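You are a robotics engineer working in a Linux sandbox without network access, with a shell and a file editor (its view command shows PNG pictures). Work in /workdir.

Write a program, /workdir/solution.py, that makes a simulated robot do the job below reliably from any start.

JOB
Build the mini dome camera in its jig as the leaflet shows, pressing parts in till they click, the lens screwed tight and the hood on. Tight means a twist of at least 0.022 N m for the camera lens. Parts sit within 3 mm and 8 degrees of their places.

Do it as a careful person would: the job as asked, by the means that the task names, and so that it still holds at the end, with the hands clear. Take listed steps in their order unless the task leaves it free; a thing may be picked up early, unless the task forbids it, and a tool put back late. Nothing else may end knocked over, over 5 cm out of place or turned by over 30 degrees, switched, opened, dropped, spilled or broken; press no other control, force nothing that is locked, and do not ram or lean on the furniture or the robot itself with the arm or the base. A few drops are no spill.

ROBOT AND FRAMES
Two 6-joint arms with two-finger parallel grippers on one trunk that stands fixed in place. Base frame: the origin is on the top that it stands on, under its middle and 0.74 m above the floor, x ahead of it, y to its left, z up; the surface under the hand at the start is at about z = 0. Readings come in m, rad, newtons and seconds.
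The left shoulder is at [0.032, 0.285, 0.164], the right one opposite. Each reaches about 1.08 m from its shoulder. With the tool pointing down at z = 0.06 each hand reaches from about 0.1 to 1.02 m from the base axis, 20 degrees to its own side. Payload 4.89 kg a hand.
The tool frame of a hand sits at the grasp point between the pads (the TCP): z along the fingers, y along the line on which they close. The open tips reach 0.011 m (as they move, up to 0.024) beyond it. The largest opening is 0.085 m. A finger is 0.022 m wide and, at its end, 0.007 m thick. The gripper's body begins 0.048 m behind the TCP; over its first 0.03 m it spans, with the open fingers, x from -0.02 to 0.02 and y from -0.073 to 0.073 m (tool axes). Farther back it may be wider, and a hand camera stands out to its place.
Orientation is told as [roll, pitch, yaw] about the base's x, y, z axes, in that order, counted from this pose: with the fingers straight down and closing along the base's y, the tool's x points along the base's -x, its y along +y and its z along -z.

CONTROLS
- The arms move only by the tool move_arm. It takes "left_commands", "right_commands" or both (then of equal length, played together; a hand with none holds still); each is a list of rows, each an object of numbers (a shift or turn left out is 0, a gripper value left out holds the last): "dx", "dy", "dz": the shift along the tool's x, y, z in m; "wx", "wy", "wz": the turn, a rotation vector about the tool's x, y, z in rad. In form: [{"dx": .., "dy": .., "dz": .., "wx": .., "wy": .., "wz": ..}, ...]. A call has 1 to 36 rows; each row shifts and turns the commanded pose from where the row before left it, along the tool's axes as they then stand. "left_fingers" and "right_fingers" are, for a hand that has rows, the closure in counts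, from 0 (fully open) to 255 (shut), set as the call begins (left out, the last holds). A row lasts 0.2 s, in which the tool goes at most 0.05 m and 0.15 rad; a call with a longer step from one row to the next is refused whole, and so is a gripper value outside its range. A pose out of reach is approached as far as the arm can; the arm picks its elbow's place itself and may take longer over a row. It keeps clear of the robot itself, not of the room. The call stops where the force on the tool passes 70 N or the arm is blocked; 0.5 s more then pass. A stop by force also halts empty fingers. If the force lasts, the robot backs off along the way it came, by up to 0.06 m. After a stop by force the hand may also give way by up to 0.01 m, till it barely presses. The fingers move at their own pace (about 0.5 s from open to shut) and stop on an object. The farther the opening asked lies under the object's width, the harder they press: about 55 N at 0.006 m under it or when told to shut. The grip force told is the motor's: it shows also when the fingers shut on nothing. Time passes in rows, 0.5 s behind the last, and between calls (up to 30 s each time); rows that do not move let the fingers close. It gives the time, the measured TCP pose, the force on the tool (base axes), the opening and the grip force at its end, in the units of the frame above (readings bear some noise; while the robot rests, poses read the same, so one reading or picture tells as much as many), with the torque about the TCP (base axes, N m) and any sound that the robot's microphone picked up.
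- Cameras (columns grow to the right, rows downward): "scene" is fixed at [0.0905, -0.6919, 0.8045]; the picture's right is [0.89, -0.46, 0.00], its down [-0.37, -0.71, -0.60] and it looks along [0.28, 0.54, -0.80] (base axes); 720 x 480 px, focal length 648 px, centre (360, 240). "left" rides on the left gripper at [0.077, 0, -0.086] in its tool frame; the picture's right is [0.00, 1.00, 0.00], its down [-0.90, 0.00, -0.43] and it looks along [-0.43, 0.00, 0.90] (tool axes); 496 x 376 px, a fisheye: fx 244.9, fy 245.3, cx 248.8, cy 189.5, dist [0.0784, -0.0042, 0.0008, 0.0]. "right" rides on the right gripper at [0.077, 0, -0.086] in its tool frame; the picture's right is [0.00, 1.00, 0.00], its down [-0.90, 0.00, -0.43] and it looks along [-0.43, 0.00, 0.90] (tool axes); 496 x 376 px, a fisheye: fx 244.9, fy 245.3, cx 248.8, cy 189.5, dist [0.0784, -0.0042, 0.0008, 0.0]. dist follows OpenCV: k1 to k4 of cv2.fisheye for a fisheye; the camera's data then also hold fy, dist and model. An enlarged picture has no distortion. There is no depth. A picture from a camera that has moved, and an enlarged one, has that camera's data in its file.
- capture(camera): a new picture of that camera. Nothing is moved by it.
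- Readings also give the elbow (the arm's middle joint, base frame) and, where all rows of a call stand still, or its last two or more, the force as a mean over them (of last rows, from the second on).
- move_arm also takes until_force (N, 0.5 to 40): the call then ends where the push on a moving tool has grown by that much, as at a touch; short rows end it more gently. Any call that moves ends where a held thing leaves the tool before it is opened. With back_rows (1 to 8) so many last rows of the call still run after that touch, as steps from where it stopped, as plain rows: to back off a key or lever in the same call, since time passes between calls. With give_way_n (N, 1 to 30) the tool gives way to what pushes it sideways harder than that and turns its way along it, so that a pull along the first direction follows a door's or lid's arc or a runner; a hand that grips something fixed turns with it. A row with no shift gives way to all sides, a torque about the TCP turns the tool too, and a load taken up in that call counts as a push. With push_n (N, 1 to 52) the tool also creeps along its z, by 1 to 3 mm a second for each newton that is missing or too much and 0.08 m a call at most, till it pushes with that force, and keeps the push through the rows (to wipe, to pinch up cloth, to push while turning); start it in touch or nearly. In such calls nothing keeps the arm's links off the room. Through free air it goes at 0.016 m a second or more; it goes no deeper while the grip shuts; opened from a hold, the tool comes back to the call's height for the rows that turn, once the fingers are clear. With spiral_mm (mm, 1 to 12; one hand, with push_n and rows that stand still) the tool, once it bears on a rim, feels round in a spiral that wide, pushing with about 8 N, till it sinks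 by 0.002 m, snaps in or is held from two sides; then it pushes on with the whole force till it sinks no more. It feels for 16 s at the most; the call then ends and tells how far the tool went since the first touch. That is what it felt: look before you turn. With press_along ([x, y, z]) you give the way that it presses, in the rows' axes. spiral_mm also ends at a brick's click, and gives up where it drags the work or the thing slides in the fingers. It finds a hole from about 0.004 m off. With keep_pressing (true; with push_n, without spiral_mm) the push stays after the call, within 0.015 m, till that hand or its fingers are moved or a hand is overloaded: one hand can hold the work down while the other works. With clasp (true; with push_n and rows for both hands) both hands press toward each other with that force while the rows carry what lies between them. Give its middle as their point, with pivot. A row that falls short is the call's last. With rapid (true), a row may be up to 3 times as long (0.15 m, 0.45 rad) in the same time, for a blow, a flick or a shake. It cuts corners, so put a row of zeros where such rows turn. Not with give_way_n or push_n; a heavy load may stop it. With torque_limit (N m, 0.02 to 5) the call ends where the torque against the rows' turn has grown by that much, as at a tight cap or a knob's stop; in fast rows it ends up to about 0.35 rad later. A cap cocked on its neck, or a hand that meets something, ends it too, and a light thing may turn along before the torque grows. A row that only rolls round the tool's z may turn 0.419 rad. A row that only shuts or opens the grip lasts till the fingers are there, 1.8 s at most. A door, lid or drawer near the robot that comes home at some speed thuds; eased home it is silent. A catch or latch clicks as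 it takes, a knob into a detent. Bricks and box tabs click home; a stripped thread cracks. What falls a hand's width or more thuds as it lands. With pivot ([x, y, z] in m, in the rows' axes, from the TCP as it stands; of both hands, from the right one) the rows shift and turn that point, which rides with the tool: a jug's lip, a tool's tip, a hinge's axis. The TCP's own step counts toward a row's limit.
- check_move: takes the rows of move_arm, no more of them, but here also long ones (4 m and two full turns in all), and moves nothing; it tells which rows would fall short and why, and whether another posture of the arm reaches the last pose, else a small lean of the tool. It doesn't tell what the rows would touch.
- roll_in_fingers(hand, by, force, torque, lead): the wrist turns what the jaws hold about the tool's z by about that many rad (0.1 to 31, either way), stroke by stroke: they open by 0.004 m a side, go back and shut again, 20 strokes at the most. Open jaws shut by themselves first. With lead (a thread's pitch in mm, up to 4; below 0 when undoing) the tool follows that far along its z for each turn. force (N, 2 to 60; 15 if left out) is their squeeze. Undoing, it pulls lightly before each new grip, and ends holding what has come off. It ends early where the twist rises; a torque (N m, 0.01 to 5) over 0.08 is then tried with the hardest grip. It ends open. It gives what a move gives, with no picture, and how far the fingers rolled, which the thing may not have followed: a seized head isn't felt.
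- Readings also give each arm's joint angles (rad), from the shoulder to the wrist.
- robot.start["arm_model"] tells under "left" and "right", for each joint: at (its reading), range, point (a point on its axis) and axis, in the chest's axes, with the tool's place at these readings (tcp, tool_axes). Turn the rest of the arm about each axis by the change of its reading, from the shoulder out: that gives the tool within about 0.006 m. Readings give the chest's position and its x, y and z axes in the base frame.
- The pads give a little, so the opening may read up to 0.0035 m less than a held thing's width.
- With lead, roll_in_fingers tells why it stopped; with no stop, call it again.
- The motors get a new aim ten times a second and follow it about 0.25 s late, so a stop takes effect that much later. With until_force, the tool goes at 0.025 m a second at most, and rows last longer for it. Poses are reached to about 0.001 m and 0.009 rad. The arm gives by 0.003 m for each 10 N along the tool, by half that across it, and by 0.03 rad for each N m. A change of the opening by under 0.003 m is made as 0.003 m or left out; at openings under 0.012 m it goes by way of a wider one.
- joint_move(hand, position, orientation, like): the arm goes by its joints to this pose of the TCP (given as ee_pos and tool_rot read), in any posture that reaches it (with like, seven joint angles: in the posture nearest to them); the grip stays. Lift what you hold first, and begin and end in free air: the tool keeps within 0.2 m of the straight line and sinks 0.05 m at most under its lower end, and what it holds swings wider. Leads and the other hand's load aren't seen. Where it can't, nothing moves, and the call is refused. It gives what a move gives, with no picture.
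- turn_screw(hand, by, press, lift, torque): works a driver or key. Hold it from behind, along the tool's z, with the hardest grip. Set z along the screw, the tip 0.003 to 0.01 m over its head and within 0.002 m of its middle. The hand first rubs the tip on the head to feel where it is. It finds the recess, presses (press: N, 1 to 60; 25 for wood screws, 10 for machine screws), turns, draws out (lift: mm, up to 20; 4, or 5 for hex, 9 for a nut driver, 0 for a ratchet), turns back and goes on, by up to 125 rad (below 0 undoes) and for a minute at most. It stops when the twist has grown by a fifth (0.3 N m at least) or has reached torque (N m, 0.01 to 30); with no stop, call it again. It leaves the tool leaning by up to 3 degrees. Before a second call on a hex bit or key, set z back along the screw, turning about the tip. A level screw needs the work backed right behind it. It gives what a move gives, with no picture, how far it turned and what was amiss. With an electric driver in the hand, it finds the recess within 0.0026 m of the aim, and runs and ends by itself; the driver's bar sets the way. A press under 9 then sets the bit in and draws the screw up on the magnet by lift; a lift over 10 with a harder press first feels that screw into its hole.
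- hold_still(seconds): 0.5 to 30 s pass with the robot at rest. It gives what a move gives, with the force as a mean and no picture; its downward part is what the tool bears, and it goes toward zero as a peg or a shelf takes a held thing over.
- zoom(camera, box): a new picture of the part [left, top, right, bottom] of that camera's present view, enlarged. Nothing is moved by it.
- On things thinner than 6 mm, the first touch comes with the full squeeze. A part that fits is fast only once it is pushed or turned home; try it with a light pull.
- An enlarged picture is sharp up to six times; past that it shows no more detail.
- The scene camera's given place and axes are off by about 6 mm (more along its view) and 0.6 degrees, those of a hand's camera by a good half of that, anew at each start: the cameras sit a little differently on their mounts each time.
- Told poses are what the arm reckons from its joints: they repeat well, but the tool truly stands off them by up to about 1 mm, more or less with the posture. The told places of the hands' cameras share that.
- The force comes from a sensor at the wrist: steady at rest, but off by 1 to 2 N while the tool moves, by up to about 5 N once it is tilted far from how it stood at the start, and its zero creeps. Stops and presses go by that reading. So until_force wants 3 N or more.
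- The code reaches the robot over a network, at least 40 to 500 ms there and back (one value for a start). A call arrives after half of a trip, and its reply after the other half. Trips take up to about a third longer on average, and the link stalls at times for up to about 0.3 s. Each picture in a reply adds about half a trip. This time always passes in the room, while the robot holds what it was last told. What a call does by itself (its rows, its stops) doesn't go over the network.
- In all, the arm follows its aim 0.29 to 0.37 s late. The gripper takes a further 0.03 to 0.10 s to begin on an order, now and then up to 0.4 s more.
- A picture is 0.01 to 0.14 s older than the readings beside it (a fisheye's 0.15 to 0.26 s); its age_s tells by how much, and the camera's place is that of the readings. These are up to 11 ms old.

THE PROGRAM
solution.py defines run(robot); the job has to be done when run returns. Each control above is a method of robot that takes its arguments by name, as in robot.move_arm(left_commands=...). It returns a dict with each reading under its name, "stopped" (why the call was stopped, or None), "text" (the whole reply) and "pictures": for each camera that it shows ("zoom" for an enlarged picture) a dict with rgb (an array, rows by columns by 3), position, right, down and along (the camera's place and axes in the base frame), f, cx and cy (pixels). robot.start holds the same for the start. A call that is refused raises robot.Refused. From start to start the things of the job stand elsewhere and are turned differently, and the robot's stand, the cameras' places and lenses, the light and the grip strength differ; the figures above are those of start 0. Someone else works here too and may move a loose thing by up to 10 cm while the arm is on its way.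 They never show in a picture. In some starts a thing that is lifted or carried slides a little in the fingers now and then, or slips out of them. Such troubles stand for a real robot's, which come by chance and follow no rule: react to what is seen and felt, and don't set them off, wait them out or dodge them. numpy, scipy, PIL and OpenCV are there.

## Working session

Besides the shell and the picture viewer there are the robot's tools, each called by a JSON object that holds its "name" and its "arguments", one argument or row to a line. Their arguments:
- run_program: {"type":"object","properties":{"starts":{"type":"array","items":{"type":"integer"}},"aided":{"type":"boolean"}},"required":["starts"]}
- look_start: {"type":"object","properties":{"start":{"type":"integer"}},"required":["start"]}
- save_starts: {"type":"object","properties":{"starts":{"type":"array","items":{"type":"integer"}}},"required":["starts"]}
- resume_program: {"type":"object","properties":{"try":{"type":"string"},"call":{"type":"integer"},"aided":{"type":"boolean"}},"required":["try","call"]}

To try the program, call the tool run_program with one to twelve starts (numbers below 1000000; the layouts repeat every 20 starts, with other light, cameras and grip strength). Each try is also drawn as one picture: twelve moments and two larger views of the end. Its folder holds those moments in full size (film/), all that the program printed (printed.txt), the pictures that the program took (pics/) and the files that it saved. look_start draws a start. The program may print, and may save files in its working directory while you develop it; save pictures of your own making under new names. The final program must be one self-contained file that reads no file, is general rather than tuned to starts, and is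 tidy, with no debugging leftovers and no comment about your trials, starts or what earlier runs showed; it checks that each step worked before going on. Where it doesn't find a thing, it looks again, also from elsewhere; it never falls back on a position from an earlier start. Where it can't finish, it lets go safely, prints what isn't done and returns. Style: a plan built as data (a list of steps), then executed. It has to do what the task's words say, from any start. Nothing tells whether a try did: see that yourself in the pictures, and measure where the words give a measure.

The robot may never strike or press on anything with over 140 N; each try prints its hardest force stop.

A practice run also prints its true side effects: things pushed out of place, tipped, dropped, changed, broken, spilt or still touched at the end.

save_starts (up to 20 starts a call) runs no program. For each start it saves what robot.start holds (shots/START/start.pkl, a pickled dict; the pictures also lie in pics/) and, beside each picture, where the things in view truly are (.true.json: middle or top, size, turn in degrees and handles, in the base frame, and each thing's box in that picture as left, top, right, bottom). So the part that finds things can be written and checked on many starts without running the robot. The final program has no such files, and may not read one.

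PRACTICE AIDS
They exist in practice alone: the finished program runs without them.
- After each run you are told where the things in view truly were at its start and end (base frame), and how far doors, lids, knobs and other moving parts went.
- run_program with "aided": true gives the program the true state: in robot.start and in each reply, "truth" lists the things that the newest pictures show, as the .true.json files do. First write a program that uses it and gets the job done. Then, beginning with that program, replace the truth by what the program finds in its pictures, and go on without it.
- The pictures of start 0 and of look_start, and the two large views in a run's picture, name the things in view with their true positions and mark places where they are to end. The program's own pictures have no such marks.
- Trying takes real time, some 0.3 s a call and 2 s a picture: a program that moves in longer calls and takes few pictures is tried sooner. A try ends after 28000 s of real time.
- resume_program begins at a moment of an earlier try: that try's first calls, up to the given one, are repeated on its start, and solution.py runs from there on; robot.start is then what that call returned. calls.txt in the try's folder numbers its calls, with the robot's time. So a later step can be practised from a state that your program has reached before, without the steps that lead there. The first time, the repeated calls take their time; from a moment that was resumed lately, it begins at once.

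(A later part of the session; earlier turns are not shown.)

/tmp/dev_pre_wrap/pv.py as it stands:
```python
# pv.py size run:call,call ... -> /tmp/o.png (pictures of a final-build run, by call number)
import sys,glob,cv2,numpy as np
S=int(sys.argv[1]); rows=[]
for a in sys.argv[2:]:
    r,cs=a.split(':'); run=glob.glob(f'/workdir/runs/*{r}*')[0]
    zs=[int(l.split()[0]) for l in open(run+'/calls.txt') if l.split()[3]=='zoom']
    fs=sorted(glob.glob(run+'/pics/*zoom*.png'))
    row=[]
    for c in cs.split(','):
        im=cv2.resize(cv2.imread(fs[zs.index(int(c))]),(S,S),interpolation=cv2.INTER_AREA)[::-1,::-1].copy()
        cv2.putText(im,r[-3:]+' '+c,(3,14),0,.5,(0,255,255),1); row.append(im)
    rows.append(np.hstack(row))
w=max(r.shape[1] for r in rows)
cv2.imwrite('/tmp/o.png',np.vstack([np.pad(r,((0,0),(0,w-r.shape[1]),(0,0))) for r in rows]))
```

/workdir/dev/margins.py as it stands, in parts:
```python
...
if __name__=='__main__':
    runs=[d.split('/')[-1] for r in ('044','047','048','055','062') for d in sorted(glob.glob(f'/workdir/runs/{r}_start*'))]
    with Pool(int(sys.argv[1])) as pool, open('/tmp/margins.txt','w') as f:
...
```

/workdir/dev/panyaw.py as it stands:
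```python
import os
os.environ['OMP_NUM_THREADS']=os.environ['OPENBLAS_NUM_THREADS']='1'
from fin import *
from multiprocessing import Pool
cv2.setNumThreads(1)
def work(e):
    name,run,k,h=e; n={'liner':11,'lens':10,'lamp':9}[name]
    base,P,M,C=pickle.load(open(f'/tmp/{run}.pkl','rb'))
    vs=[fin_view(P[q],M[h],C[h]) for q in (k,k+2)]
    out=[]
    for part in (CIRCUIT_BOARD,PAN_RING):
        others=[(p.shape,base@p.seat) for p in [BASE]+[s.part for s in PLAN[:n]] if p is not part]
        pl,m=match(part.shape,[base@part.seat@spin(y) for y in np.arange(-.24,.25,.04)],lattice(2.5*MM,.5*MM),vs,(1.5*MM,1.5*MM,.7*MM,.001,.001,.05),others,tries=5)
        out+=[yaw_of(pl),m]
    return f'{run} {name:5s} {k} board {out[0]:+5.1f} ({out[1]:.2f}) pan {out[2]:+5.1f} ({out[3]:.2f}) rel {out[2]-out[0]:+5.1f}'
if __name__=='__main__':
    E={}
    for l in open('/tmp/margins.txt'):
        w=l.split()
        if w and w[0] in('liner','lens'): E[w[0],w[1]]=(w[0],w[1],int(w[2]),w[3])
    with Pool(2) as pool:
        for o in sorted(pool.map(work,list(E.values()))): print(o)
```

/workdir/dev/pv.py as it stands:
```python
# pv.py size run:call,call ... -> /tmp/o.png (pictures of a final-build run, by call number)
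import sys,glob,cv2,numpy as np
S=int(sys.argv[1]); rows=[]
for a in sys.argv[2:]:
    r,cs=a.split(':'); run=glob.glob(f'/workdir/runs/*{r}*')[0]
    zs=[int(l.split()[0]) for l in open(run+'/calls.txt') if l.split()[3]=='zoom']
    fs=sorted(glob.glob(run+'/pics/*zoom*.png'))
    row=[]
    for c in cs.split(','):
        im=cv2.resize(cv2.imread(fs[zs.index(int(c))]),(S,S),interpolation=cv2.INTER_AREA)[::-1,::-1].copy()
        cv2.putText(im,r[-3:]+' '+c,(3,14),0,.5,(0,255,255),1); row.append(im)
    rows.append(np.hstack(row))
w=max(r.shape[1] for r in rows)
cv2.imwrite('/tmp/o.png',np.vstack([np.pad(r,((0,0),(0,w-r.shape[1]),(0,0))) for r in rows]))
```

View /tmp/o.png

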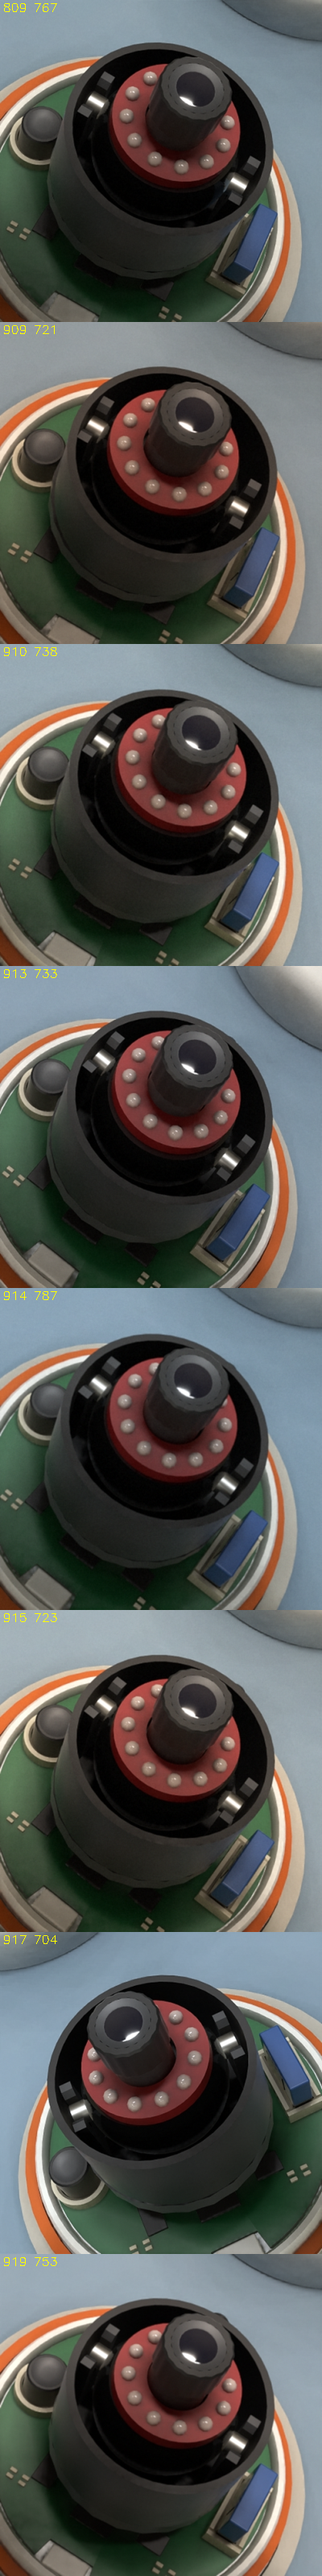

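{"name": "run_program", "arguments": {
  "starts": [900,901,902,903,905,906,908,918],
  "aided": false
}}

```text
start 900: the program ran to its end; ended at 1625 s after 789 calls; force stops 0; side effects: none; picture: runs/064_start900/film.png
truly, at the start (base frame, m): sealing ring middle [0.37, 0.165, 0.018], turned -90.0 degrees; infrared lamp ring middle [0.35, -0.3, 0.021], turned -90.0 degrees; dome liner middle [0.207, -0.402, 0.022], turned -11.0 degrees; round circuit board middle [0.37, 0.03, 0.025], turned -70.0 degrees; power module middle [0.286, 0.027, 0.011], turned -129.0 degrees; speaker middle [0.446, 0.152, 0.015], turned -68.0 degrees; microphone middle [0.232, 0.214, 0.012], turned 84.0 degrees; pan ring middle [0.276, -0.233, 0.024], turned 28.0 degrees; camera eyeball middle [0.331, -0.401, 0.022], turned -95.0 degrees; image sensor middle [0.407, -0.239, 0.017], turned 89.0 degrees; camera lens middle [0.439, -0.205, 0.016], turned 151.0 degrees; mini dome hood middle [0.39, -0.12, 0.047], turned -90.0 degrees; dome leaflet middle [0.574, -0.107, 0.133], turned -89.0 degrees; dome kit board middle [0.305, -0.12, 0.011], turned -90.0 degrees
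truly, at the end (base frame, m): sealing ring middle [0.245, -0.121, 0.02], turned -117.0 degrees; infrared lamp ring middle [0.245, -0.12, 0.072], turned -150.0 degrees; dome liner middle [0.245, -0.12, 0.054], turned 27.0 degrees; round circuit board middle [0.245, -0.12, 0.029], turned -89.0 degrees; power module middle [0.246, -0.154, 0.032], turned 91.0 degrees; speaker middle [0.245, -0.087, 0.03], turned -114.0 degrees; microphone middle [0.268, -0.097, 0.031], turned -165.0 degrees; pan ring middle [0.245, -0.12, 0.05], turned 91.0 degrees; camera eyeball middle [0.245, -0.12, 0.055], turned 90.0 degrees; image sensor middle [0.245, -0.12, 0.072], turned 91.0 degrees; camera lens middle [0.245, -0.12, 0.082], turned 148.0 degrees; mini dome hood middle [0.245, -0.12, 0.06], turned -95.0 degrees
The sealing ring is in.
The circuit board is in.
The microphone is in.
The speaker is in.
The power module is in.
The pan ring is in.
The eyeball is in.
The image sensor is in.
The lamp ring is in.
The lens is tight, at a twist of 0.043 N m.
The lens is in.
The liner is in.
The hood is in.

start 901: the program ran to its end; ended at 1616 s after 814 calls; force stops 0; side effects: none; picture: runs/064_start901/film.png
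truly, at the start (base frame, m): sealing ring middle [0.37, 0.265, 0.018], turned -90.0 degrees; infrared lamp ring middle [0.35, -0.2, 0.021], turned -90.0 degrees; dome liner middle [0.426, -0.344, 0.022], turned 57.0 degrees; round circuit board middle [0.407, 0.095, 0.021], turned 7.0 degrees; power module middle [0.463, 0.239, 0.009], turned 3.0 degrees; speaker middle [0.295, -0.176, 0.015], turned 162.0 degrees; microphone middle [0.295, 0.177, 0.012], turned -137.0 degrees; pan ring middle [0.434, -0.255, 0.024], turned 179.0 degrees; camera eyeball middle [0.264, -0.287, 0.022], turned 36.0 degrees; image sensor middle [0.377, -0.142, 0.017], turned 90.0 degrees; camera lens middle [0.438, -0.099, 0.016], turned 81.0 degrees; mini dome hood middle [0.39, -0.02, 0.047], turned -90.0 degrees; dome leaflet middle [0.57, -0.02, 0.133], turned -90.0 degrees; dome kit board middle [0.305, -0.02, 0.011], turned -90.0 degrees; mini dome base middle [0.252, -0.02, 0.024], turned -90.0 degrees; teal t-shirt middle [0.321, 0.664, 0.046], its own corners (two of the hem, then the upper outer ends) [[0.364, 0.762, 0.002], [0.345, 0.73, 0.001], [0.281, 0.76, 0.031], [0.296, 0.76, 0.004]], the middle of its top edge [0.3, 0.605, 0.079], 12% lying open
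truly, at the end (base frame, m): sealing ring middle [0.245, -0.019, 0.02], turned -96.0 degrees; infrared lamp ring middle [0.246, -0.019, 0.072], turned -121.0 degrees; dome liner middle [0.246, -0.02, 0.054], turned 99.0 degrees; round circuit board middle [0.245, -0.019, 0.029], turned -91.0 degrees; power module middle [0.245, -0.053, 0.032], turned 89.0 degrees; speaker middle [0.246, 0.014, 0.03], turned 172.0 degrees; microphone middle [0.269, 0.004, 0.031], turned -166.0 degrees; pan ring middle [0.245, -0.019, 0.05], turned 88.0 degrees; camera eyeball middle [0.245, -0.019, 0.055], turned 88.0 degrees; image sensor middle [0.245, -0.019, 0.072], turned 88.0 degrees; camera lens middle [0.245, -0.019, 0.082], turned 76.0 degrees; mini dome hood middle [0.245, -0.019, 0.06], turned -95.0 degrees
The sealing ring is in.
Setback: the circuit board slipped out of the fingers.
Setback: the circuit board slipped out of the fingers.
The circuit board is in.
The microphone is in.
The speaker is in.
The power module is in.
The pan ring is in.
The eyeball is in.
The image sensor is in.
The lamp ring is in.
The lens is tight, at a twist of 0.050 N m.
The lens is in.
The liner is in.
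The hood is in.

start 902: the program ran to its end; ended at 1545 s after 804 calls; force stops 0; side effects: none; picture: runs/064_start902/film.png
truly, at the start (base frame, m): sealing ring middle [0.42, 0.212, 0.027], turned -90.0 degrees; infrared lamp ring middle [0.4, -0.25, 0.021], turned -90.0 degrees; dome liner middle [0.322, -0.388, 0.022], turned 75.0 degrees; round circuit board middle [0.409, 0.129, 0.023], turned -169.0 degrees; power module middle [0.387, 0.304, 0.003], turned -11.0 degrees; speaker middle [0.52, 0.218, 0.007], turned 123.0 degrees; microphone middle [0.296, 0.191, 0.012], turned -29.0 degrees; pan ring middle [0.444, -0.417, 0.024], turned -172.0 degrees; camera eyeball middle [0.334, -0.253, 0.022], turned -153.0 degrees; image sensor middle [0.482, -0.144, 0.017], turned 178.0 degrees; camera lens middle [0.438, -0.16, 0.016], turned 62.0 degrees; mini dome hood middle [0.44, -0.07, 0.047], turned -90.0 degrees; dome leaflet middle [0.62, -0.073, 0.133], turned -90.0 degrees; dome kit board middle [0.355, -0.07, 0.011], turned -90.0 degrees; mini dome base middle [0.302, -0.07, 0.024], turned -90.0 degrees; teal t-shirt middle [0.371, 0.614, 0.046], its own corners (two of the hem, then the upper outer ends) [[0.414, 0.712, 0.002], [0.395, 0.68, 0.001], [0.331, 0.71, 0.031], [0.346, 0.71, 0.004]], the middle of its top edge [0.35, 0.555, 0.079], 12% lying open
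truly, at the end (base frame, m): sealing ring middle [0.295, -0.07, 0.02], turned -121.0 degrees; infrared lamp ring middle [0.295, -0.069, 0.072], turned -34.0 degrees; dome liner middle [0.294, -0.069, 0.054], turned 111.0 degrees; round circuit board middle [0.295, -0.07, 0.029], turned -91.0 degrees; power module middle [0.294, -0.104, 0.032], turned 89.0 degrees; speaker middle [0.295, -0.037, 0.03], turned 116.0 degrees; microphone middle [0.319, -0.047, 0.031], turned 163.0 degrees; pan ring middle [0.295, -0.07, 0.05], turned -94.0 degrees; camera eyeball middle [0.295, -0.07, 0.055], turned -94.0 degrees; image sensor middle [0.295, -0.07, 0.072], turned 176.0 degrees; camera lens middle [0.295, -0.07, 0.082], turned 50.0 degrees; mini dome hood middle [0.295, -0.07, 0.06], turned -98.0 degrees
The sealing ring is in.
The circuit board is in.
The microphone is in.
The speaker is in.
Setback: the fingers didn't get round the power module.
The power module is in.
The pan ring is in.
The eyeball is in.
The image sensor is in.
The lamp ring is in.
The lens is tight, at a twist of 0.041 N m.
The lens is in.
The liner is in.
The hood is in.

start 903: the program ran to its end; ended at 1663 s after 845 calls; force stops 0; side effects: none; picture: runs/064_start903/film.png
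truly, at the start (base frame, m): sealing ring middle [0.37, 0.163, 0.028], turned -90.0 degrees; infrared lamp ring middle [0.35, -0.3, 0.021], turned -90.0 degrees; dome liner middle [0.293, -0.424, 0.022], turned 116.0 degrees; round circuit board middle [0.388, 0.081, 0.023], turned -157.0 degrees; power module middle [0.253, -0.023, 0.011], turned 106.0 degrees; speaker middle [0.25, 0.105, 0.015], turned -121.0 degrees; microphone middle [0.262, 0.011, 0.012], turned 73.0 degrees; pan ring middle [0.275, -0.246, 0.024], turned -116.0 degrees; camera eyeball middle [0.402, -0.417, 0.022], turned -31.0 degrees; image sensor middle [0.444, -0.197, 0.017], turned -67.0 degrees; camera lens middle [0.402, -0.249, 0.016], turned 37.0 degrees; mini dome hood middle [0.39, -0.12, 0.047], turned -90.0 degrees; dome leaflet middle [0.57, -0.12, 0.133], turned -90.0 degrees; dome kit board middle [0.305, -0.12, 0.011], turned -90.0 degrees; mini dome base middle [0.252, -0.12, 0.024], turned -90.0 degrees
truly, at the end (base frame, m): sealing ring middle [0.245, -0.119, 0.02], turned -120.0 degrees; infrared lamp ring middle [0.245, -0.119, 0.072], turned -40.0 degrees; dome liner middle [0.245, -0.119, 0.054], turned 150.0 degrees; round circuit board middle [0.245, -0.119, 0.029], turned -91.0 degrees; power module middle [0.245, -0.153, 0.032], turned 89.0 degrees; speaker middle [0.246, -0.086, 0.03], turned -170.0 degrees; microphone middle [0.269, -0.096, 0.031], turned 66.0 degrees; pan ring middle [0.245, -0.119, 0.05], turned -93.0 degrees; camera eyeball middle [0.245, -0.119, 0.055], turned 87.0 degrees; image sensor middle [0.245, -0.119, 0.072], turned -93.0 degrees; camera lens middle [0.245, -0.119, 0.082], turned 75.0 degrees; mini dome hood middle [0.245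, -0.119, 0.06], turned -98.0 degrees
The sealing ring is in.
The circuit board is in.
Setback: the fingers didn't get round the microphone.
The microphone is in.
The speaker is in.
The power module is in.
The pan ring is in.
The eyeball is in.
The image sensor is in.
The lamp ring is in.
The lens is tight, at a twist of 0.049 N m.
The lens is in.
The liner is in.
The hood is in.

start 905: the program ran to its end; ended at 1635 s after 759 calls; force stops 0; side effects: none; picture: runs/064_start905/film.png
truly, at the start (base frame, m): sealing ring middle [0.42, 0.215, 0.018], turned -90.0 degrees; infrared lamp ring middle [0.4, -0.25, 0.021], turned -90.0 degrees; dome liner middle [0.326, -0.35, 0.022], turned -78.0 degrees; round circuit board middle [0.42, 0.08, 0.025], turned -70.0 degrees; power module middle [0.52, 0.259, 0.003], turned -166.0 degrees; speaker middle [0.291, 0.076, 0.015], turned 6.0 degrees; microphone middle [0.313, 0.243, 0.012], turned -172.0 degrees; pan ring middle [0.305, -0.195, 0.024], turned -75.0 degrees; camera eyeball middle [0.484, -0.314, 0.022], turned 70.0 degrees; image sensor middle [0.49, -0.258, 0.017], turned -53.0 degrees; camera lens middle [0.493, 0.003, 0.016], turned 93.0 degrees; mini dome hood middle [0.446, -0.091, 0.047], turned 66.0 degrees; dome leaflet middle [0.629, -0.04, 0.133], turned -91.0 degrees; dome kit board middle [0.355, -0.07, 0.011], turned -90.0 degrees; mini dome base middle [0.302, -0.07, 0.024], turned -90.0 degrees; teal t-shirt middle [0.371, 0.614, 0.046], its own corners (two of the hem, then the upper outer ends) [[0.414, 0.712, 0.002], [0.395, 0.68, 0.001], [0.331, 0.71, 0.031], [0.346, 0.71, 0.004]], the middle of its top edge [0.35, 0.555, 0.079], 12% lying open
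truly, at the end (base frame, m): sealing ring middle [0.295, -0.069, 0.02], turned -97.0 degrees; infrared lamp ring middle [0.296, -0.069, 0.072], turned -126.0 degrees; dome liner middle [0.295, -0.069, 0.054], turned -32.0 degrees; round circuit board middle [0.295, -0.069, 0.029], turned -91.0 degrees; power module middle [0.294, -0.103, 0.032], turned 89.0 degrees; speaker middle [0.296, -0.036, 0.03], turned 0.0 degrees; microphone middle [0.319, -0.047, 0.031], turned 164.0 degrees; pan ring middle [0.295, -0.069, 0.05], turned -97.0 degrees; camera eyeball middle [0.295, -0.069, 0.055], turned 83.0 degrees; image sensor middle [0.295, -0.069, 0.072], turned -96.0 degrees; camera lens middle [0.295, -0.069, 0.082], turned 60.0 degrees; mini dome hood middle [0.295, -0.069, 0.06], turned 63.0 degrees
The sealing ring is in.
The circuit board is in.
The microphone is in.
The speaker is in.
The power module is in.
The pan ring is in.
The eyeball is in.
The image sensor is in.
The lamp ring is in.
The lens is tight, at a twist of 0.070 N m.
The lens is in.
The liner is in.
The hood is in.

start 906: the program ran to its end; ended at 1612 s after 767 calls; force stops 0; side effects: none; picture: runs/064_start906/film.png
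truly, at the start (base frame, m): sealing ring middle [0.42, 0.112, 0.028], turned -90.0 degrees; infrared lamp ring middle [0.4, -0.35, 0.021], turned -90.0 degrees; dome liner middle [0.412, -0.507, 0.022], turned -91.0 degrees; round circuit board middle [0.401, 0.039, 0.025], turned -49.0 degrees; power module middle [0.278, 0.131, 0.011], turned 32.0 degrees; speaker middle [0.273, 0.051, 0.015], turned 64.0 degrees; microphone middle [0.384, 0.202, 0.004], turned 103.0 degrees; pan ring middle [0.305, -0.295, 0.024], turned -75.0 degrees; camera eyeball middle [0.346, -0.406, 0.022], turned -78.0 degrees; image sensor middle [0.456, -0.245, 0.017], turned -172.0 degrees; camera lens middle [0.491, -0.307, 0.016], turned -136.0 degrees; mini dome hood middle [0.456, -0.118, 0.047], turned 93.0 degrees; dome leaflet middle [0.62, -0.17, 0.133], turned -90.0 degrees; dome kit board middle [0.355, -0.17, 0.011], turned -90.0 degrees; teal t-shirt middle [0.371, 0.514, 0.046], its own corners (two of the hem, then the upper outer ends) [[0.414, 0.612, 0.002], [0.395, 0.58, 0.001], [0.331, 0.61, 0.031], [0.346, 0.61, 0.004]], the middle of its top edge [0.35, 0.455, 0.079], 12% lying open; mini dome base middle [0.302, -0.17, 0.024], turned -90.0 degrees
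truly, at the end (base frame, m): sealing ring middle [0.295, -0.17, 0.02], turned -122.0 degrees; infrared lamp ring middle [0.296, -0.169, 0.072], turned -93.0 degrees; dome liner middle [0.295, -0.17, 0.054], turned -52.0 degrees; round circuit board middle [0.295, -0.169, 0.029], turned -92.0 degrees; microphone middle [0.319, -0.147, 0.031], turned 38.0 degrees; pan ring middle [0.295, -0.169, 0.05], turned -92.0 degrees; camera eyeball middle [0.295, -0.169, 0.055], turned 88.0 degrees; camera lens middle [0.295, -0.169, 0.082], turned -149.0 degrees; mini dome hood middle [0.295, -0.169, 0.06], turned 86.0 degrees
The sealing ring is in.
The circuit board is in.
The microphone is in.
The speaker is in.
The power module is in.
The pan ring is in.
The eyeball is in.
The image sensor is in.
The lamp ring is in.
The lens is tight, at a twist of 0.047 N m.
The lens is in.
The liner is in.
The hood is in.

start 908: the program ran to its end; ended at 1489 s after 787 calls; force stops 0; side effects: none; picture: runs/064_start908/film.png
truly, at the start (base frame, m): sealing ring middle [0.42, 0.263, 0.028], turned -90.0 degrees; infrared lamp ring middle [0.4, -0.2, 0.021], turned -90.0 degrees; dome liner middle [0.416, -0.343, 0.022], turned 88.0 degrees; round circuit board middle [0.415, 0.19, 0.023], turned 111.0 degrees; power module middle [0.284, 0.125, 0.011], turned 39.0 degrees; speaker middle [0.331, 0.057, 0.015], turned 9.0 degrees; microphone middle [0.272, 0.31, 0.012], turned 122.0 degrees; pan ring middle [0.502, -0.321, 0.024], turned 135.0 degrees; camera eyeball middle [0.26, -0.29, 0.022], turned 33.0 degrees; image sensor middle [0.451, -0.199, 0.017], turned -72.0 degrees; camera lens middle [0.386, -0.107, 0.016], turned 63.0 degrees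; mini dome hood middle [0.423, 0.033, 0.047], turned 3.0 degrees; dome leaflet middle [0.628, -0.016, 0.133], turned -91.0 degrees; teal t-shirt middle [0.371, 0.664, 0.046], its own corners (two of the hem, then the upper outer ends) [[0.414, 0.762, 0.002], [0.395, 0.73, 0.001], [0.331, 0.761, 0.031], [0.345, 0.76, 0.004]], the middle of its top edge [0.349, 0.605, 0.079], 12% lying open; dome kit board middle [0.355, -0.02, 0.011], turned -90.0 degrees; mini dome base middle [0.302, -0.02, 0.024], turned -90.0 degrees
truly, at the end (base frame, m): sealing ring middle [0.295, -0.021, 0.02], turned -97.0 degrees; infrared lamp ring middle [0.296, -0.02, 0.072], turned -121.0 degrees; dome liner middle [0.296, -0.02, 0.054], turned 130.0 degrees; round circuit board middle [0.296, -0.02, 0.029], turned -90.0 degrees; power module middle [0.296, -0.054, 0.032], turned 91.0 degrees; speaker middle [0.296, 0.013, 0.03], turned 4.0 degrees; microphone middle [0.319, 0.004, 0.031], turned -74.0 degrees; pan ring middle [0.296, -0.02, 0.05], turned 90.0 degrees; camera eyeball middle [0.296, -0.02, 0.055], turned 90.0 degrees; image sensor middle [0.295, -0.02, 0.072], turned -90.0 degrees; camera lens middle [0.295, -0.02, 0.082], turned 58.0 degrees; mini dome hood middle [0.296, -0.02, 0.06], turned 0.0 degrees
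The sealing ring is in.
The circuit board is in.
The microphone is in.
The speaker is in.
The power module is in.
The pan ring is in.
The eyeball is in.
The image sensor is in.
The lamp ring is in.
The lens is tight, at a twist of 0.044 N m.
The lens is in.
The liner is in.
The hood is in.

start 918: the program ran to its end; ended at 1695 s after 813 calls; force stops 0; side effects: none; picture: runs/064_start918/film.png
truly, at the start (base frame, m): sealing ring middle [0.37, 0.165, 0.018], turned -90.0 degrees; infrared lamp ring middle [0.35, -0.3, 0.021], turned -90.0 degrees; dome liner middle [0.326, -0.411, 0.022], turned -47.0 degrees; round circuit board middle [0.341, 0.08, 0.021], turned 143.0 degrees; power module middle [0.218, 0.053, 0.011], turned -76.0 degrees; speaker middle [0.249, 0.025, 0.015], turned 28.0 degrees; microphone middle [0.287, 0.194, 0.012], turned 108.0 degrees; pan ring middle [0.211, -0.404, 0.024], turned 112.0 degrees; camera eyeball middle [0.291, -0.267, 0.022], turned 141.0 degrees; image sensor middle [0.451, -0.205, 0.017], turned 175.0 degrees; camera lens middle [0.333, -0.052, 0.016], turned 110.0 degrees; mini dome hood middle [0.396, -0.128, 0.047], turned 88.0 degrees; dome leaflet middle [0.577, -0.088, 0.133], turned -90.0 degrees; dome kit board middle [0.305, -0.12, 0.011], turned -90.0 degrees; mini dome base middle [0.252, -0.12, 0.024], turned -90.0 degrees; teal t-shirt middle [0.321, 0.564, 0.046], its own corners (two of the hem, then the upper outer ends) [[0.364, 0.662, 0.002], [0.345, 0.63, 0.001], [0.281, 0.66, 0.031], [0.296, 0.66, 0.004]], the middle of its top edge [0.3, 0.505, 0.079], 12% lying open
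truly, at the end (base frame, m): sealing ring middle [0.245, -0.119, 0.02], turned 16.0 degrees; infrared lamp ring middle [0.245, -0.119, 0.072], turned -34.0 degrees; dome liner middle [0.245, -0.119, 0.054], turned -8.0 degrees; round circuit board middle [0.245, -0.119, 0.029], turned -92.0 degrees; speaker middle [0.246, -0.086, 0.03], turned 11.0 degrees; microphone middle [0.269, -0.097, 0.031], turned -167.0 degrees; pan ring middle [0.245, -0.119, 0.05], turned 85.0 degrees; camera eyeball middle [0.245, -0.119, 0.055], turned -95.0 degrees; image sensor middle [0.245, -0.119, 0.072], turned 175.0 degrees; camera lens middle [0.245, -0.119, 0.082], turned 101.0 degrees; mini dome hood middle [0.245, -0.119, 0.06], turned 84.0 degrees
Setback: the sealing ring slipped out of the fingers.
The sealing ring is in.
The circuit board is in.
The microphone is in.
Setback: the fingers didn't get round the speaker.
The speaker is in.
The power module is in.
The pan ring is in.
The eyeball is in.
The image sensor is in.
The lamp ring is in.
The lens is tight, at a twist of 0.058 N m.
The lens is in.
The liner is in.
The hood is in.
```

```bash
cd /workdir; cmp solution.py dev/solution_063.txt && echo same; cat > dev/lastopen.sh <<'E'
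args=""
for d in runs/$1_start*; do k=$(awk '$4=="zoom"{print $1}' $d/calls.txt | tail -7 | head -1); args="$args $(basename $d):$k"; done
python3 dev/pv.py 400 $args
python3 -c "
import cv2,numpy as np
im=cv2.imread('/tmp/o.png'); t=[im[i:i+400] for i in range(0,len(im),400)]; t+=[0*t[0]]*(-len(t)%4)
cv2.imwrite('/tmp/o.png',np.vstack([np.hstack(t[i:i+4]) for i in range(0,len(t),4)]))"
E
bash dev/lastopen.sh 064; sed -n 120,226p dev/d_arms.py
```

```text
same
                roll = turn_between(tool, goal) @ axes[5]
                joints[5] = (joints[5] + roll + np.pi) % (2 * np.pi) - np.pi
                within = np.abs(joints - self.limits.mean(1)) < np.ptp(self.limits, axis=1) / 2 - margin
                return joints if within.all() else None
            slopes = np.vstack([np.cross(axes, tool[:3, 3] - points).T, axes.T])
            step = np.linalg.solve(slopes.T @ slopes + 1e-5 * np.eye(6), slopes.T @ miss)
            joints += step / max(1.0, np.abs(step).max() / 0.6)
        return None

    def way(self, goals, stride=0.035):
        """Poses that lead straight from goal to goal, rolling the way round that the wrist allows."""
        way, wrist = [self.tool], self.reading("joint angles")[-1]
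        sense = np.sign(self.axes[5] @ self.rest[:3, 2])
        for goal in goals:
            here = way[-1]
            swing = Rotation.from_matrix(shortest_turn(here[:3, 2], goal[:3, 2])).as_rotvec()
            roll = turn_between(pose(rotation=turn(swing) @ here[:3, :3]), goal) @ goal[:3, 2]
            joints = self.solve(goal, margin=0)
            if joints is not None:
                roll += 2 * np.pi * round((sense * (joints[5] - wrist) - roll) / (2 * np.pi))
                wrist = joints[5]
            count = int(np.ceil(max(distance(here, goal) / stride, np.hypot(np.linalg.norm(swing), roll) / 0.14)))
            way += [nudged(here, share * np.r_[goal[:3, 3] - here[:3, 3], swing]) @ spin(share * roll)
                    for share in np.linspace(0, 1, count + 1)[1:]]
        return way

    def call(self, control, **arguments):
        reply = getattr(self.robot, control)(**arguments)
        self.readings.update((name, value) for name, value in reply.items() if name.startswith(("left_", "right_")))
        for line in reply["text"].splitlines():
            if line.startswith("heard"):
                self.readings["clicks"] += line.count("snap") - line.count("pop")
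        return reply

    def play(self, rows, opening=None, **options):
        if opening is not None:
            options[f"{self.side}_fingers"] = int(np.clip(round(255 * (1 - opening / WIDE_OPEN)), 0, 255))
        for first in range(0, len(rows), 36):
            reply = self.call("move_arm", **{f"{self.side}_commands": rows[first:first + 36]}, **options)
            if reply["stopped"]:
                break
        return reply

    def follow(self, way, **options):
        """Goes along the poses; tells whether the tool got to the last."""
        steps = [inverse(before) @ after for before, after in zip(way, way[1:])]
        rows = [dict(zip(ROW, np.r_[step[:3, 3], turn_between(np.eye(4), step)].tolist())) for step in steps]
        reply = self.play(rows + [STILL] * 2, **options)
        return (not reply["stopped"] and distance(self.tool, way[-1]) < 8 * MM
                and np.linalg.norm(turn_between(self.tool, way[-1])) < 0.05)

    def move(self, *goals, stride=0.035, **options):
        return self.follow(self.way(goals, stride), **options)

    def feel_to(self, goal, force=6):
        """Goes gently toward the goal; tells whether it got there without meeting anything."""
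        return self.move(goal, stride=0.004, until_force=force)

    def settle(self, goal):
        """Sways about a goal in free air, less and less, so that no joint sticks short of it."""
        aim = goal
        for _ in range(3):
            sways = [shifted(aim, np.full(3, sway * MM)) for sway in (1.3, -1.1, 0.9, -0.7, 0.5, -0.3, 0)]
            self.move(*sways, until_force=8)
            miss = np.r_[goal[:3, 3] - self.tool[:3, 3], turn_between(self.tool, goal)]
            if np.linalg.norm(miss * [1, 1, 0.5, 0.04, 0.04, 0.04]) < 0.4 * MM:
                break
            aim = nudged(self.tool, 0.8 * miss)
        self.unloaded = self.reading("contact_force")

    def set_opening(self, opening):
        self.play([STILL] * 3, max(0.0, opening))

    def grip_lightly(self, width):
        """Closes the fingers on something of this width, bit by bit, till they press on it."""
        for bits in (1, 2, 3):
            self.set_opening(width - bits * LIGHT)
            if self.reading("gripper_force") > 10:
                break

    def bear(self, force, roll=0.0):
        """Makes the tool bear down with about this force and not sideways; it may roll clockwise meanwhile."""
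        self.move(nudged(self.tool, np.r_[GIVE * (self.load - force * Z), -roll * Z]))

    def feel_round(self):
        """Feels in a spiral for a hole below."""
        self.play([STILL] * 5, push_n=10, spiral_mm=3, press_along=(-self.tool[2, :3]).tolist())

    def idle_twists(self):
        """What the wrist reads for the twist while the tool rolls to and fro in free air."""
        here, twists = self.tool, []
        for roll in [0.035, 0.0] * 6:
            self.move(here @ spin(roll))
            twists.append(self.twist)
        return twists

    def look(self, point, radius):
        """An enlarged picture of what lies within the radius of a point."""
        ray = apply(inverse(self.tool @ self.camera_on_tool @ self.mount), point)
        off_axis = angle_between(ray, Z)
        bent = off_axis * (1 + sum(k * off_axis ** (2 * n + 2) for n, k in enumerate(self.lens["dist"])))
        middle = np.array([self.lens["cx"], self.lens["cy"]]) + self.lens["f"] * bent * unit(ray[:2])
        size = np.array(self.lens["rgb"].shape[1::-1])
        half = int(np.clip(self.lens["f"] * radius / np.linalg.norm(ray), 42, size[1] / 2 - 1))
        middle = np.clip(middle, half, size - half).astype(int)
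        reply = self.call("zoom", camera=self.side, box=np.r_[middle - half, middle + half].tolist())
        return View(reply["pictures"]["zoom"], self.mount, [self.fingers], self.board_colour)
```

View /tmp/o.png

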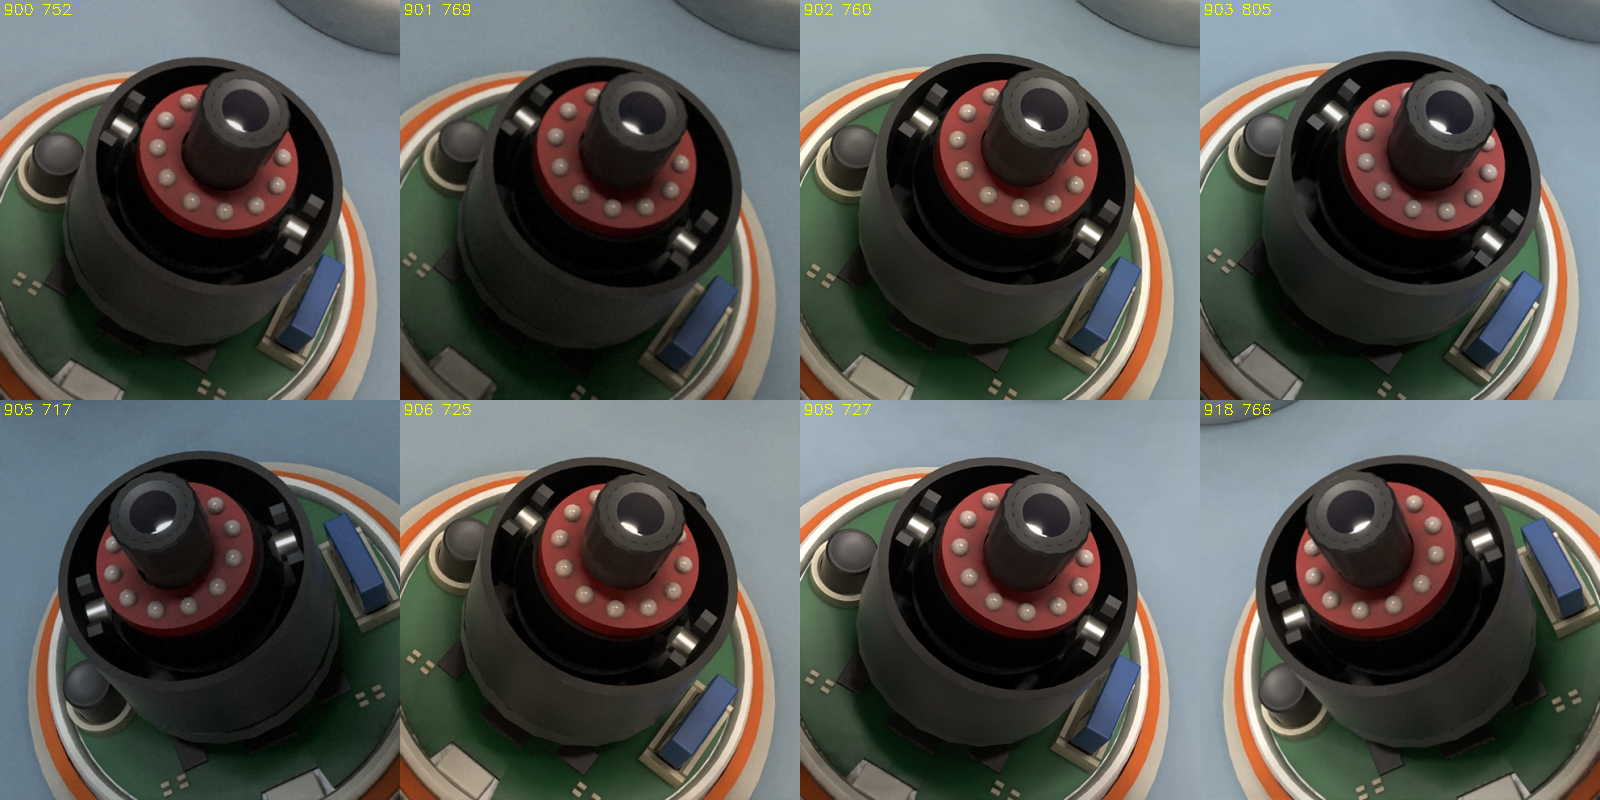

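```bash
cd /workdir/dev; cp /tmp/margins.txt /tmp/margins_old.txt; sed -i "s/for r in ('044','047','048','055','062')/for r in sys.argv[2:]/" margins.py; timeout 400 python3 margins.py 2 063 064; grep "^lamp\|^lens\|^liner" /tmp/margins.txt | sort | awk '{print}' | grep -v "lat [01]\.. dz [+-][01]" ; timeout 170 python3 panyaw.py; awk '$1>=640 && $1<=705{printf "%s:%.1f%s ",$1,$2-p,($4=="zoom"?"z":"")} {p=$2}' ../runs/064_start905/calls.txt; grep -n "def twist" -A4 d_arms.py
```

```text
liner          063_start909  721 right m 0.52 lat 2.5 dz +0.5 lean 0.013 rise +0.9 astray True
063_start809 lens  435 board  +2.5 (0.35) pan  +1.7 (0.78) rel  -0.7
063_start809 liner 767 board  +2.2 (0.57) pan  +1.3 (0.58) rel  -0.9
063_start909 lens  418 board  +1.4 (0.29) pan  +2.1 (0.63) rel  +0.6
063_start909 liner 721 board  +1.0 (0.42) pan  +0.1 (0.31) rel  -0.8
063_start910 lens  395 board  +4.4 (0.25) pan  +0.0 (0.75) rel  -4.4
063_start910 liner 738 board  -0.6 (0.48) pan  -2.7 (0.42) rel  -2.1
063_start913 lens  369 board  +0.1 (0.37) pan  -0.1 (0.76) rel  -0.1
063_start913 liner 733 board  -6.5 (0.56) pan  -8.3 (0.57) rel  -1.9
063_start914 lens  428 board  +3.7 (0.23) pan  -0.6 (0.75) rel  -4.4
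063_start914 liner 787 board  -7.3 (0.54) pan  -7.3 (0.53) rel  -0.0
063_start915 lens  388 board  -0.9 (0.33) pan  +0.2 (0.80) rel  +1.0
063_start915 liner 723 board  -7.2 (0.57) pan  -7.6 (0.66) rel  -0.5
063_start917 lens  401 board  -1.4 (0.34) pan  -1.2 (0.79) rel  +0.2
063_start917 liner 704 board  -6.5 (0.59) pan  -7.3 (0.52) rel  -0.9
063_start919 lens  429 board  +2.3 (0.26) pan  -0.7 (0.77) rel  -2.9
063_start919 liner 753 board  -1.6 (0.55) pan  -2.4 (0.58) rel  -0.8
064_start900 lens  384 board  +1.9 (0.26) pan  +1.9 (0.76) rel  +0.0
064_start900 liner 752 board  +1.5 (0.50) pan  +1.2 (0.54) rel  -0.3
064_start901 lens  427 board  +2.4 (0.23) pan  +0.9 (0.68) rel  -1.4
064_start901 liner 769 board  -6.9 (0.48) pan  -7.5 (0.50) rel  -0.6
064_start902 lens  434 board  -0.1 (0.32) pan  +0.1 (0.77) rel  +0.2
064_start902 liner 760 board  -1.0 (0.65) pan  -3.7 (0.62) rel  -2.8
064_start903 lens  450 board  +0.2 (0.40) pan  +0.0 (0.79) rel  -0.2
064_start903 liner 805 board  -6.8 (0.52) pan  -9.0 (0.46) rel  -2.2
064_start905 lens  388 board  -0.2 (0.24) pan  +0.3 (0.71) rel  +0.4
064_start905 liner 717 board  -7.2 (0.54) pan -12.6 (0.47) rel  -5.4
064_start906 lens  417 board  -0.5 (0.33) pan  -0.3 (0.78) rel  +0.2
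064_start906 liner 725 board  -7.5 (0.56) pan  -7.8 (0.53) rel  -0.3
064_start908 lens  404 board  +0.2 (0.32) pan  +0.9 (0.73) rel  +0.6
064_start908 liner 727 board  +0.9 (0.59) pan  +0.8 (0.57) rel  -0.1
064_start918 lens  447 board  -0.1 (0.38) pan  -0.1 (0.77) rel  +0.0
064_start918 liner 766 board  -7.6 (0.56) pan -10.2 (0.57) rel  -2.6
640:2.8 641:2.7 642:1.6 643:1.9 644:1.5 645:1.6 646:1.5 647:1.6 648:1.5 649:1.6 650:1.6 651:1.5 652:1.5 653:1.6 654:1.6 655:2.1 656:3.6 657:2.7 658:2.8 659:2.8 660:1.5 661:1.9 662:1.6 663:1.5 664:1.6 665:1.5 666:1.6 667:1.8 668:1.5 669:1.6 670:1.6 671:1.6 672:2.1 673:2.8 674:1.5 675:1.7 676:1.5 677:1.5 678:1.6 679:1.6 680:1.5 681:1.6 682:1.5 683:1.5 684:1.6 685:1.5 686:1.6 687:1.7 688:5.6 689:4.7 690:0.3z 691:3.6 692:0.3z 693:4.2 694:0.4z 695:5.4 696:2.8 697:2.7 698:2.2 699:1.7 700:2.4 701:1.5 702:3.8 703:0.3z 704:0.6z 705:2.5 89:    def twist(self):
90-        return self.reading("ft_torque")[2]
91-
92-    @property
93-    def fingers(self):
```

```bash
cd /workdir/dev; ls; d=$(ls -d ../runs/054*|head -1); diff $d/solution.py solution_055.txt | head -90; head -50 $d/printed.txt; cat build.py
```

```text
a_geometry.py
b_kit.py
bench100.pkl
bench103.pkl
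bench106.pkl
bench108.pkl
bench110.pkl
bench111.pkl
bench112.pkl
bench116.pkl
bench117.pkl
bench118.pkl
build.py
c_view.py
cbtest.py
ck.py
ck718_399.pkl
ck718_426.pkl
ckb.py
d_arms.py
data.py
e.py
e_bench.py
ed.py
exp.py
exp_lens.py
exp_lib.py
f_grips.py
fin.py
fit9.pkl
fit_all.py
fit_base.py
fitdims.py
g_job.py
gr.py
h_assembly.py
lastopen.sh
lensturn.py
lg.py
lib0.py
margins.py
meas.py
meas2.py
mkck718.py
mounts006.pkl
mounts008.pkl
names.py
ov.py
panyaw.py
poses008.pkl
pv.py
r.py
rep809.py
rep809b.py
rep809c.py
rep809d.py
rep809e.py
resume.txt
seq.py
solution_035.txt
solution_042.txt
solution_044.txt
solution_055.txt
solution_063.txt
tail_collect.py
tail_dev.py
tail_drop.py
tail_probe.py
tail_probe2.py
tail_reach.py
tail_seat.py
tail_short.py
tail_zero.py
test_att.py
test_cal.py
test_cal2.py
test_plan.py
test_seat.py
test_survey.py
test_yaw.py
tools.py
tz.py
tz2.py
tz3.py
tz4.py
tz5.py
1935,2085d1934
< 
< 
< import pickle,json,os,time
< ALL=[BASE,RING,CIRCUIT_BOARD,MICROPHONE,SPEAKER,POWER_MODULE,PAN_RING,EYEBALL,SENSOR,LAMP,LENS,LINER,HOOD]
< NAME={BASE:'mini dome base',RING:'sealing ring',CIRCUIT_BOARD:'round circuit board',MICROPHONE:'microphone',SPEAKER:'speaker',POWER_MODULE:'power module',PAN_RING:'pan ring',EYEBALL:'camera eyeball',SENSOR:'image sensor',LAMP:'infrared lamp ring',LENS:'camera lens',LINER:'dome liner',HOOD:'mini dome hood'}
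< BY={p.name:p for p in ALL}; SH={id(p.shape):p for p in ALL}
< LOG=open('log.txt','w',buffering=1); _print=print
< SET=[]; LIMIT=[3000,9]
< def print(*a):
<     _print('>>',*a,file=LOG)
<     if a[0].startswith('Setback'): SET.append(a)
< def log(*a): _print(*a,file=LOG)
< class Spy:
<     n=0; truth={}; side="right"
<     def __init__(s,robot): s.r=robot; s.start=robot.start; s.Refused=robot.Refused
<     def __getattr__(s,name):
<         def f(**k):
<             Spy.n+=1; r=getattr(s.r,name)(**k)
<             if r.get('clock',0)>s.start['clock']+LIMIT[0] or len(SET)>LIMIT[1]: raise KeyboardInterrupt
<             for t in r.get('truth',[]): Spy.truth[t['name']]=t
<             if name=='zoom':
<                 if 'heard' in r['text']: log('  zoom heard',[l for l in r['text'].splitlines() if 'heard' in l])
<             else:
<                 side='left' if 'left_commands' in k or k.get('hand')=='left' else 'right' if 'right_commands' in k else Spy.side
<                 Spy.side=side
<                 o={a:(np.round(b,3).tolist() if not isinstance(b,(str,bool)) else b) for a,b in k.items() if 'commands' not in a}
<                 extra=[l for l in r['text'].splitlines() if not l.startswith(('left','right','chest','clock','truth','head'))]
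<                 extra=' | '.join(extra).replace('the force on the tool changed by as much as was asked; the commanded pose now lies on the row\'s line, as far along as the tool got','touch').replace('; the commanded pose is now the measured one','')
<                 o=' '.join(f"{a.replace(side+'_','')}={b}" for a,b in o.items() if a not in('press_along','hand'))
<                 log(f"  #{Spy.n} {r['clock']:.0f}s {name[:4]} {side[0]} {len(k.get(side+'_commands',[]))} {o} p{np.round(np.array(r[side+'_ee_pos'])*1000,1).tolist()} F{np.round(r[side+'_contact_force'],1).tolist()} Tz{r[side+'_ft_torque'][2]} w{r[side+'_grip_width']*1000:.1f} g{r[side+'_gripper_force']:.0f}",('|| '+extra) if extra else '')
<             return r
<         return f
< def overlay(view,bodies,gamma=0.7):
<     im=(255*(view.rgb/255.)**gamma).astype(np.uint8)
<     for k,(s,p) in enumerate(bodies):
<         try: pts,pix,nr=view.edges_of(s,p,120,[b for j,b in enumerate(bodies) if j!=k])
<         except Exception: continue
<         for q in pix: cv2.circle(im,tuple(int(round((a-0.5)*16)) for a in q),12,[(0,255,0),(255,0,255),(255,255,0),(0,255,255)][k%4],-1,cv2.LINE_AA,4)
<     return im[::-1,::-1]
< PENDING=[]; _look=Arm.look; os.makedirs('ov',exist_ok=True); H=[]; VIEWS=open('views.pkl','wb')
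< def flush():
<     h=H[0]
<     while PENDING:
<         n,v,tools=PENDING.pop(0)
<         bodies=[(a.part.shape,t@a.hold) for a,t in zip(h.arms,tools) if a.part][:1]+[(p.shape,pl) for p,pl in h.bench.places.items() if v.sees(pl[:3,3],-100)]
<         cv2.imwrite(f'ov/{n:04d}.jpg',overlay(v,bodies)[...,::-1],[1,90])
< def look(self,*a):
<     v=_look(self,*a); h=H[0]; PENDING.append((Spy.n,v,[x.tool for x in h.arms])); log(f'  #{Spy.n} look {self.side}')
<     pickle.dump(dict(n=Spy.n,side=self.side,told=v.told,mount=self.mount,f=v.focal,c=v.centre,png=cv2.imencode('.jpg',v.rgb,[1,97,cv2.IMWRITE_JPEG_SAMPLING_FACTOR,cv2.IMWRITE_JPEG_SAMPLING_FACTOR_444])[1],colour=self.board_colour,tool=self.tool,opening=self.opening,point=a[0],
<         held=self.part and (self.part.name,self.hold),places={p.name:x for p,x in h.bench.places.items()},fitted=[p.name for p in h.bench.fitted],truth=dict(Spy.truth)),VIEWS); VIEWS.flush()
<     return v
< Arm.look=look
< def off(a,b):
<     return (np.round((b-a)[:3,3]*1000,1).tolist(),np.degrees(turn_between(a,b)).round(1).tolist())
< def tr(p):
<     t=Spy.truth.get(NAME[p]); return t and (np.round(np.array(t['centre'])*1000,1).tolist(),t.get('yaw'),t.get('tilt'))
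< STAGE=['']
< def spy_on(name):
<     f=globals()[name]
<     def g(shape,first,*a,**k):
<         STAGE.append(name)
<         try: r=f(shape,first,*a,**k)
<         finally: STAGE.pop()
<         if STAGE[-1] in('take','check_hold','hand_over','inspect') and r[0] is not None:
<             ref=first if name=='refine' else first[len(first)//2 if STAGE[-1]=='check_hold' else 0]; c=pose(shape.middle)
<             log(f'   {STAGE[-1]} {name} {SH[id(shape)].name}',*off(ref@c,r[0]@c),round(r[1],2))
<         return r
<     globals()[name]=g
< spy_on('refine'); spy_on('match')
< _fm=fit_mount
< def fit_mount(*a):
<     r=_fm(*a); log('   mount',*off(np.eye(4),r[0]),'base',*off(np.eye(4),r[1]),round(r[2],2)); return r
< _fit=Bench.fit
< def fit(self,part,*a):
<     STAGE.append('fit')
<     try: r=_fit(self,part,*a)
<     finally: STAGE.pop()
<     if STAGE[-1]=='identify': log('   fit',part.name,r[0] is not None and (np.round(apply(r[0],part.shape.middle)*1000,1).tolist(),r[0][:3,2].round(2).tolist()),round(r[1],2),'truth',tr(part))
<     return r
< Bench.fit=fit
< def wrap(cls,name):
<     f=getattr(cls,name)
<     def g(self,*a,**k):
<         if name not in('check_hold','check_base'): log(name.upper(),*[getattr(x,'part',x).name for x in a if isinstance(x,(Part,Step))],*[f'{x.arm.side} w{x.grip.width*1000:.0f} c{x.grip.cost:.1f} tilt{np.degrees(angle_between(x.tool[:3,2],-Z)):.0f}' for x in a if isinstance(x,Stance)])
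<         STAGE.append(name); b0=self.bench.places.get(BASE)
<         try: return f(self,*a,**k)
<         finally:
<             STAGE.pop(); flush()
<             if name=='check_base': log('   check_base',*off(b0,self.bench.places[BASE]))
fitted 10
import sys,glob
src=''.join(open(f).read() for f in sorted(glob.glob('/workdir/dev/[a-h]_*.py')))
for t in sys.argv[1:]: src+='\n\n'+open('/workdir/dev/'+t).read()
open('/workdir/solution.py','w').write(src); compile(src,'s','exec'); print(len(src.splitlines()),'lines')
```

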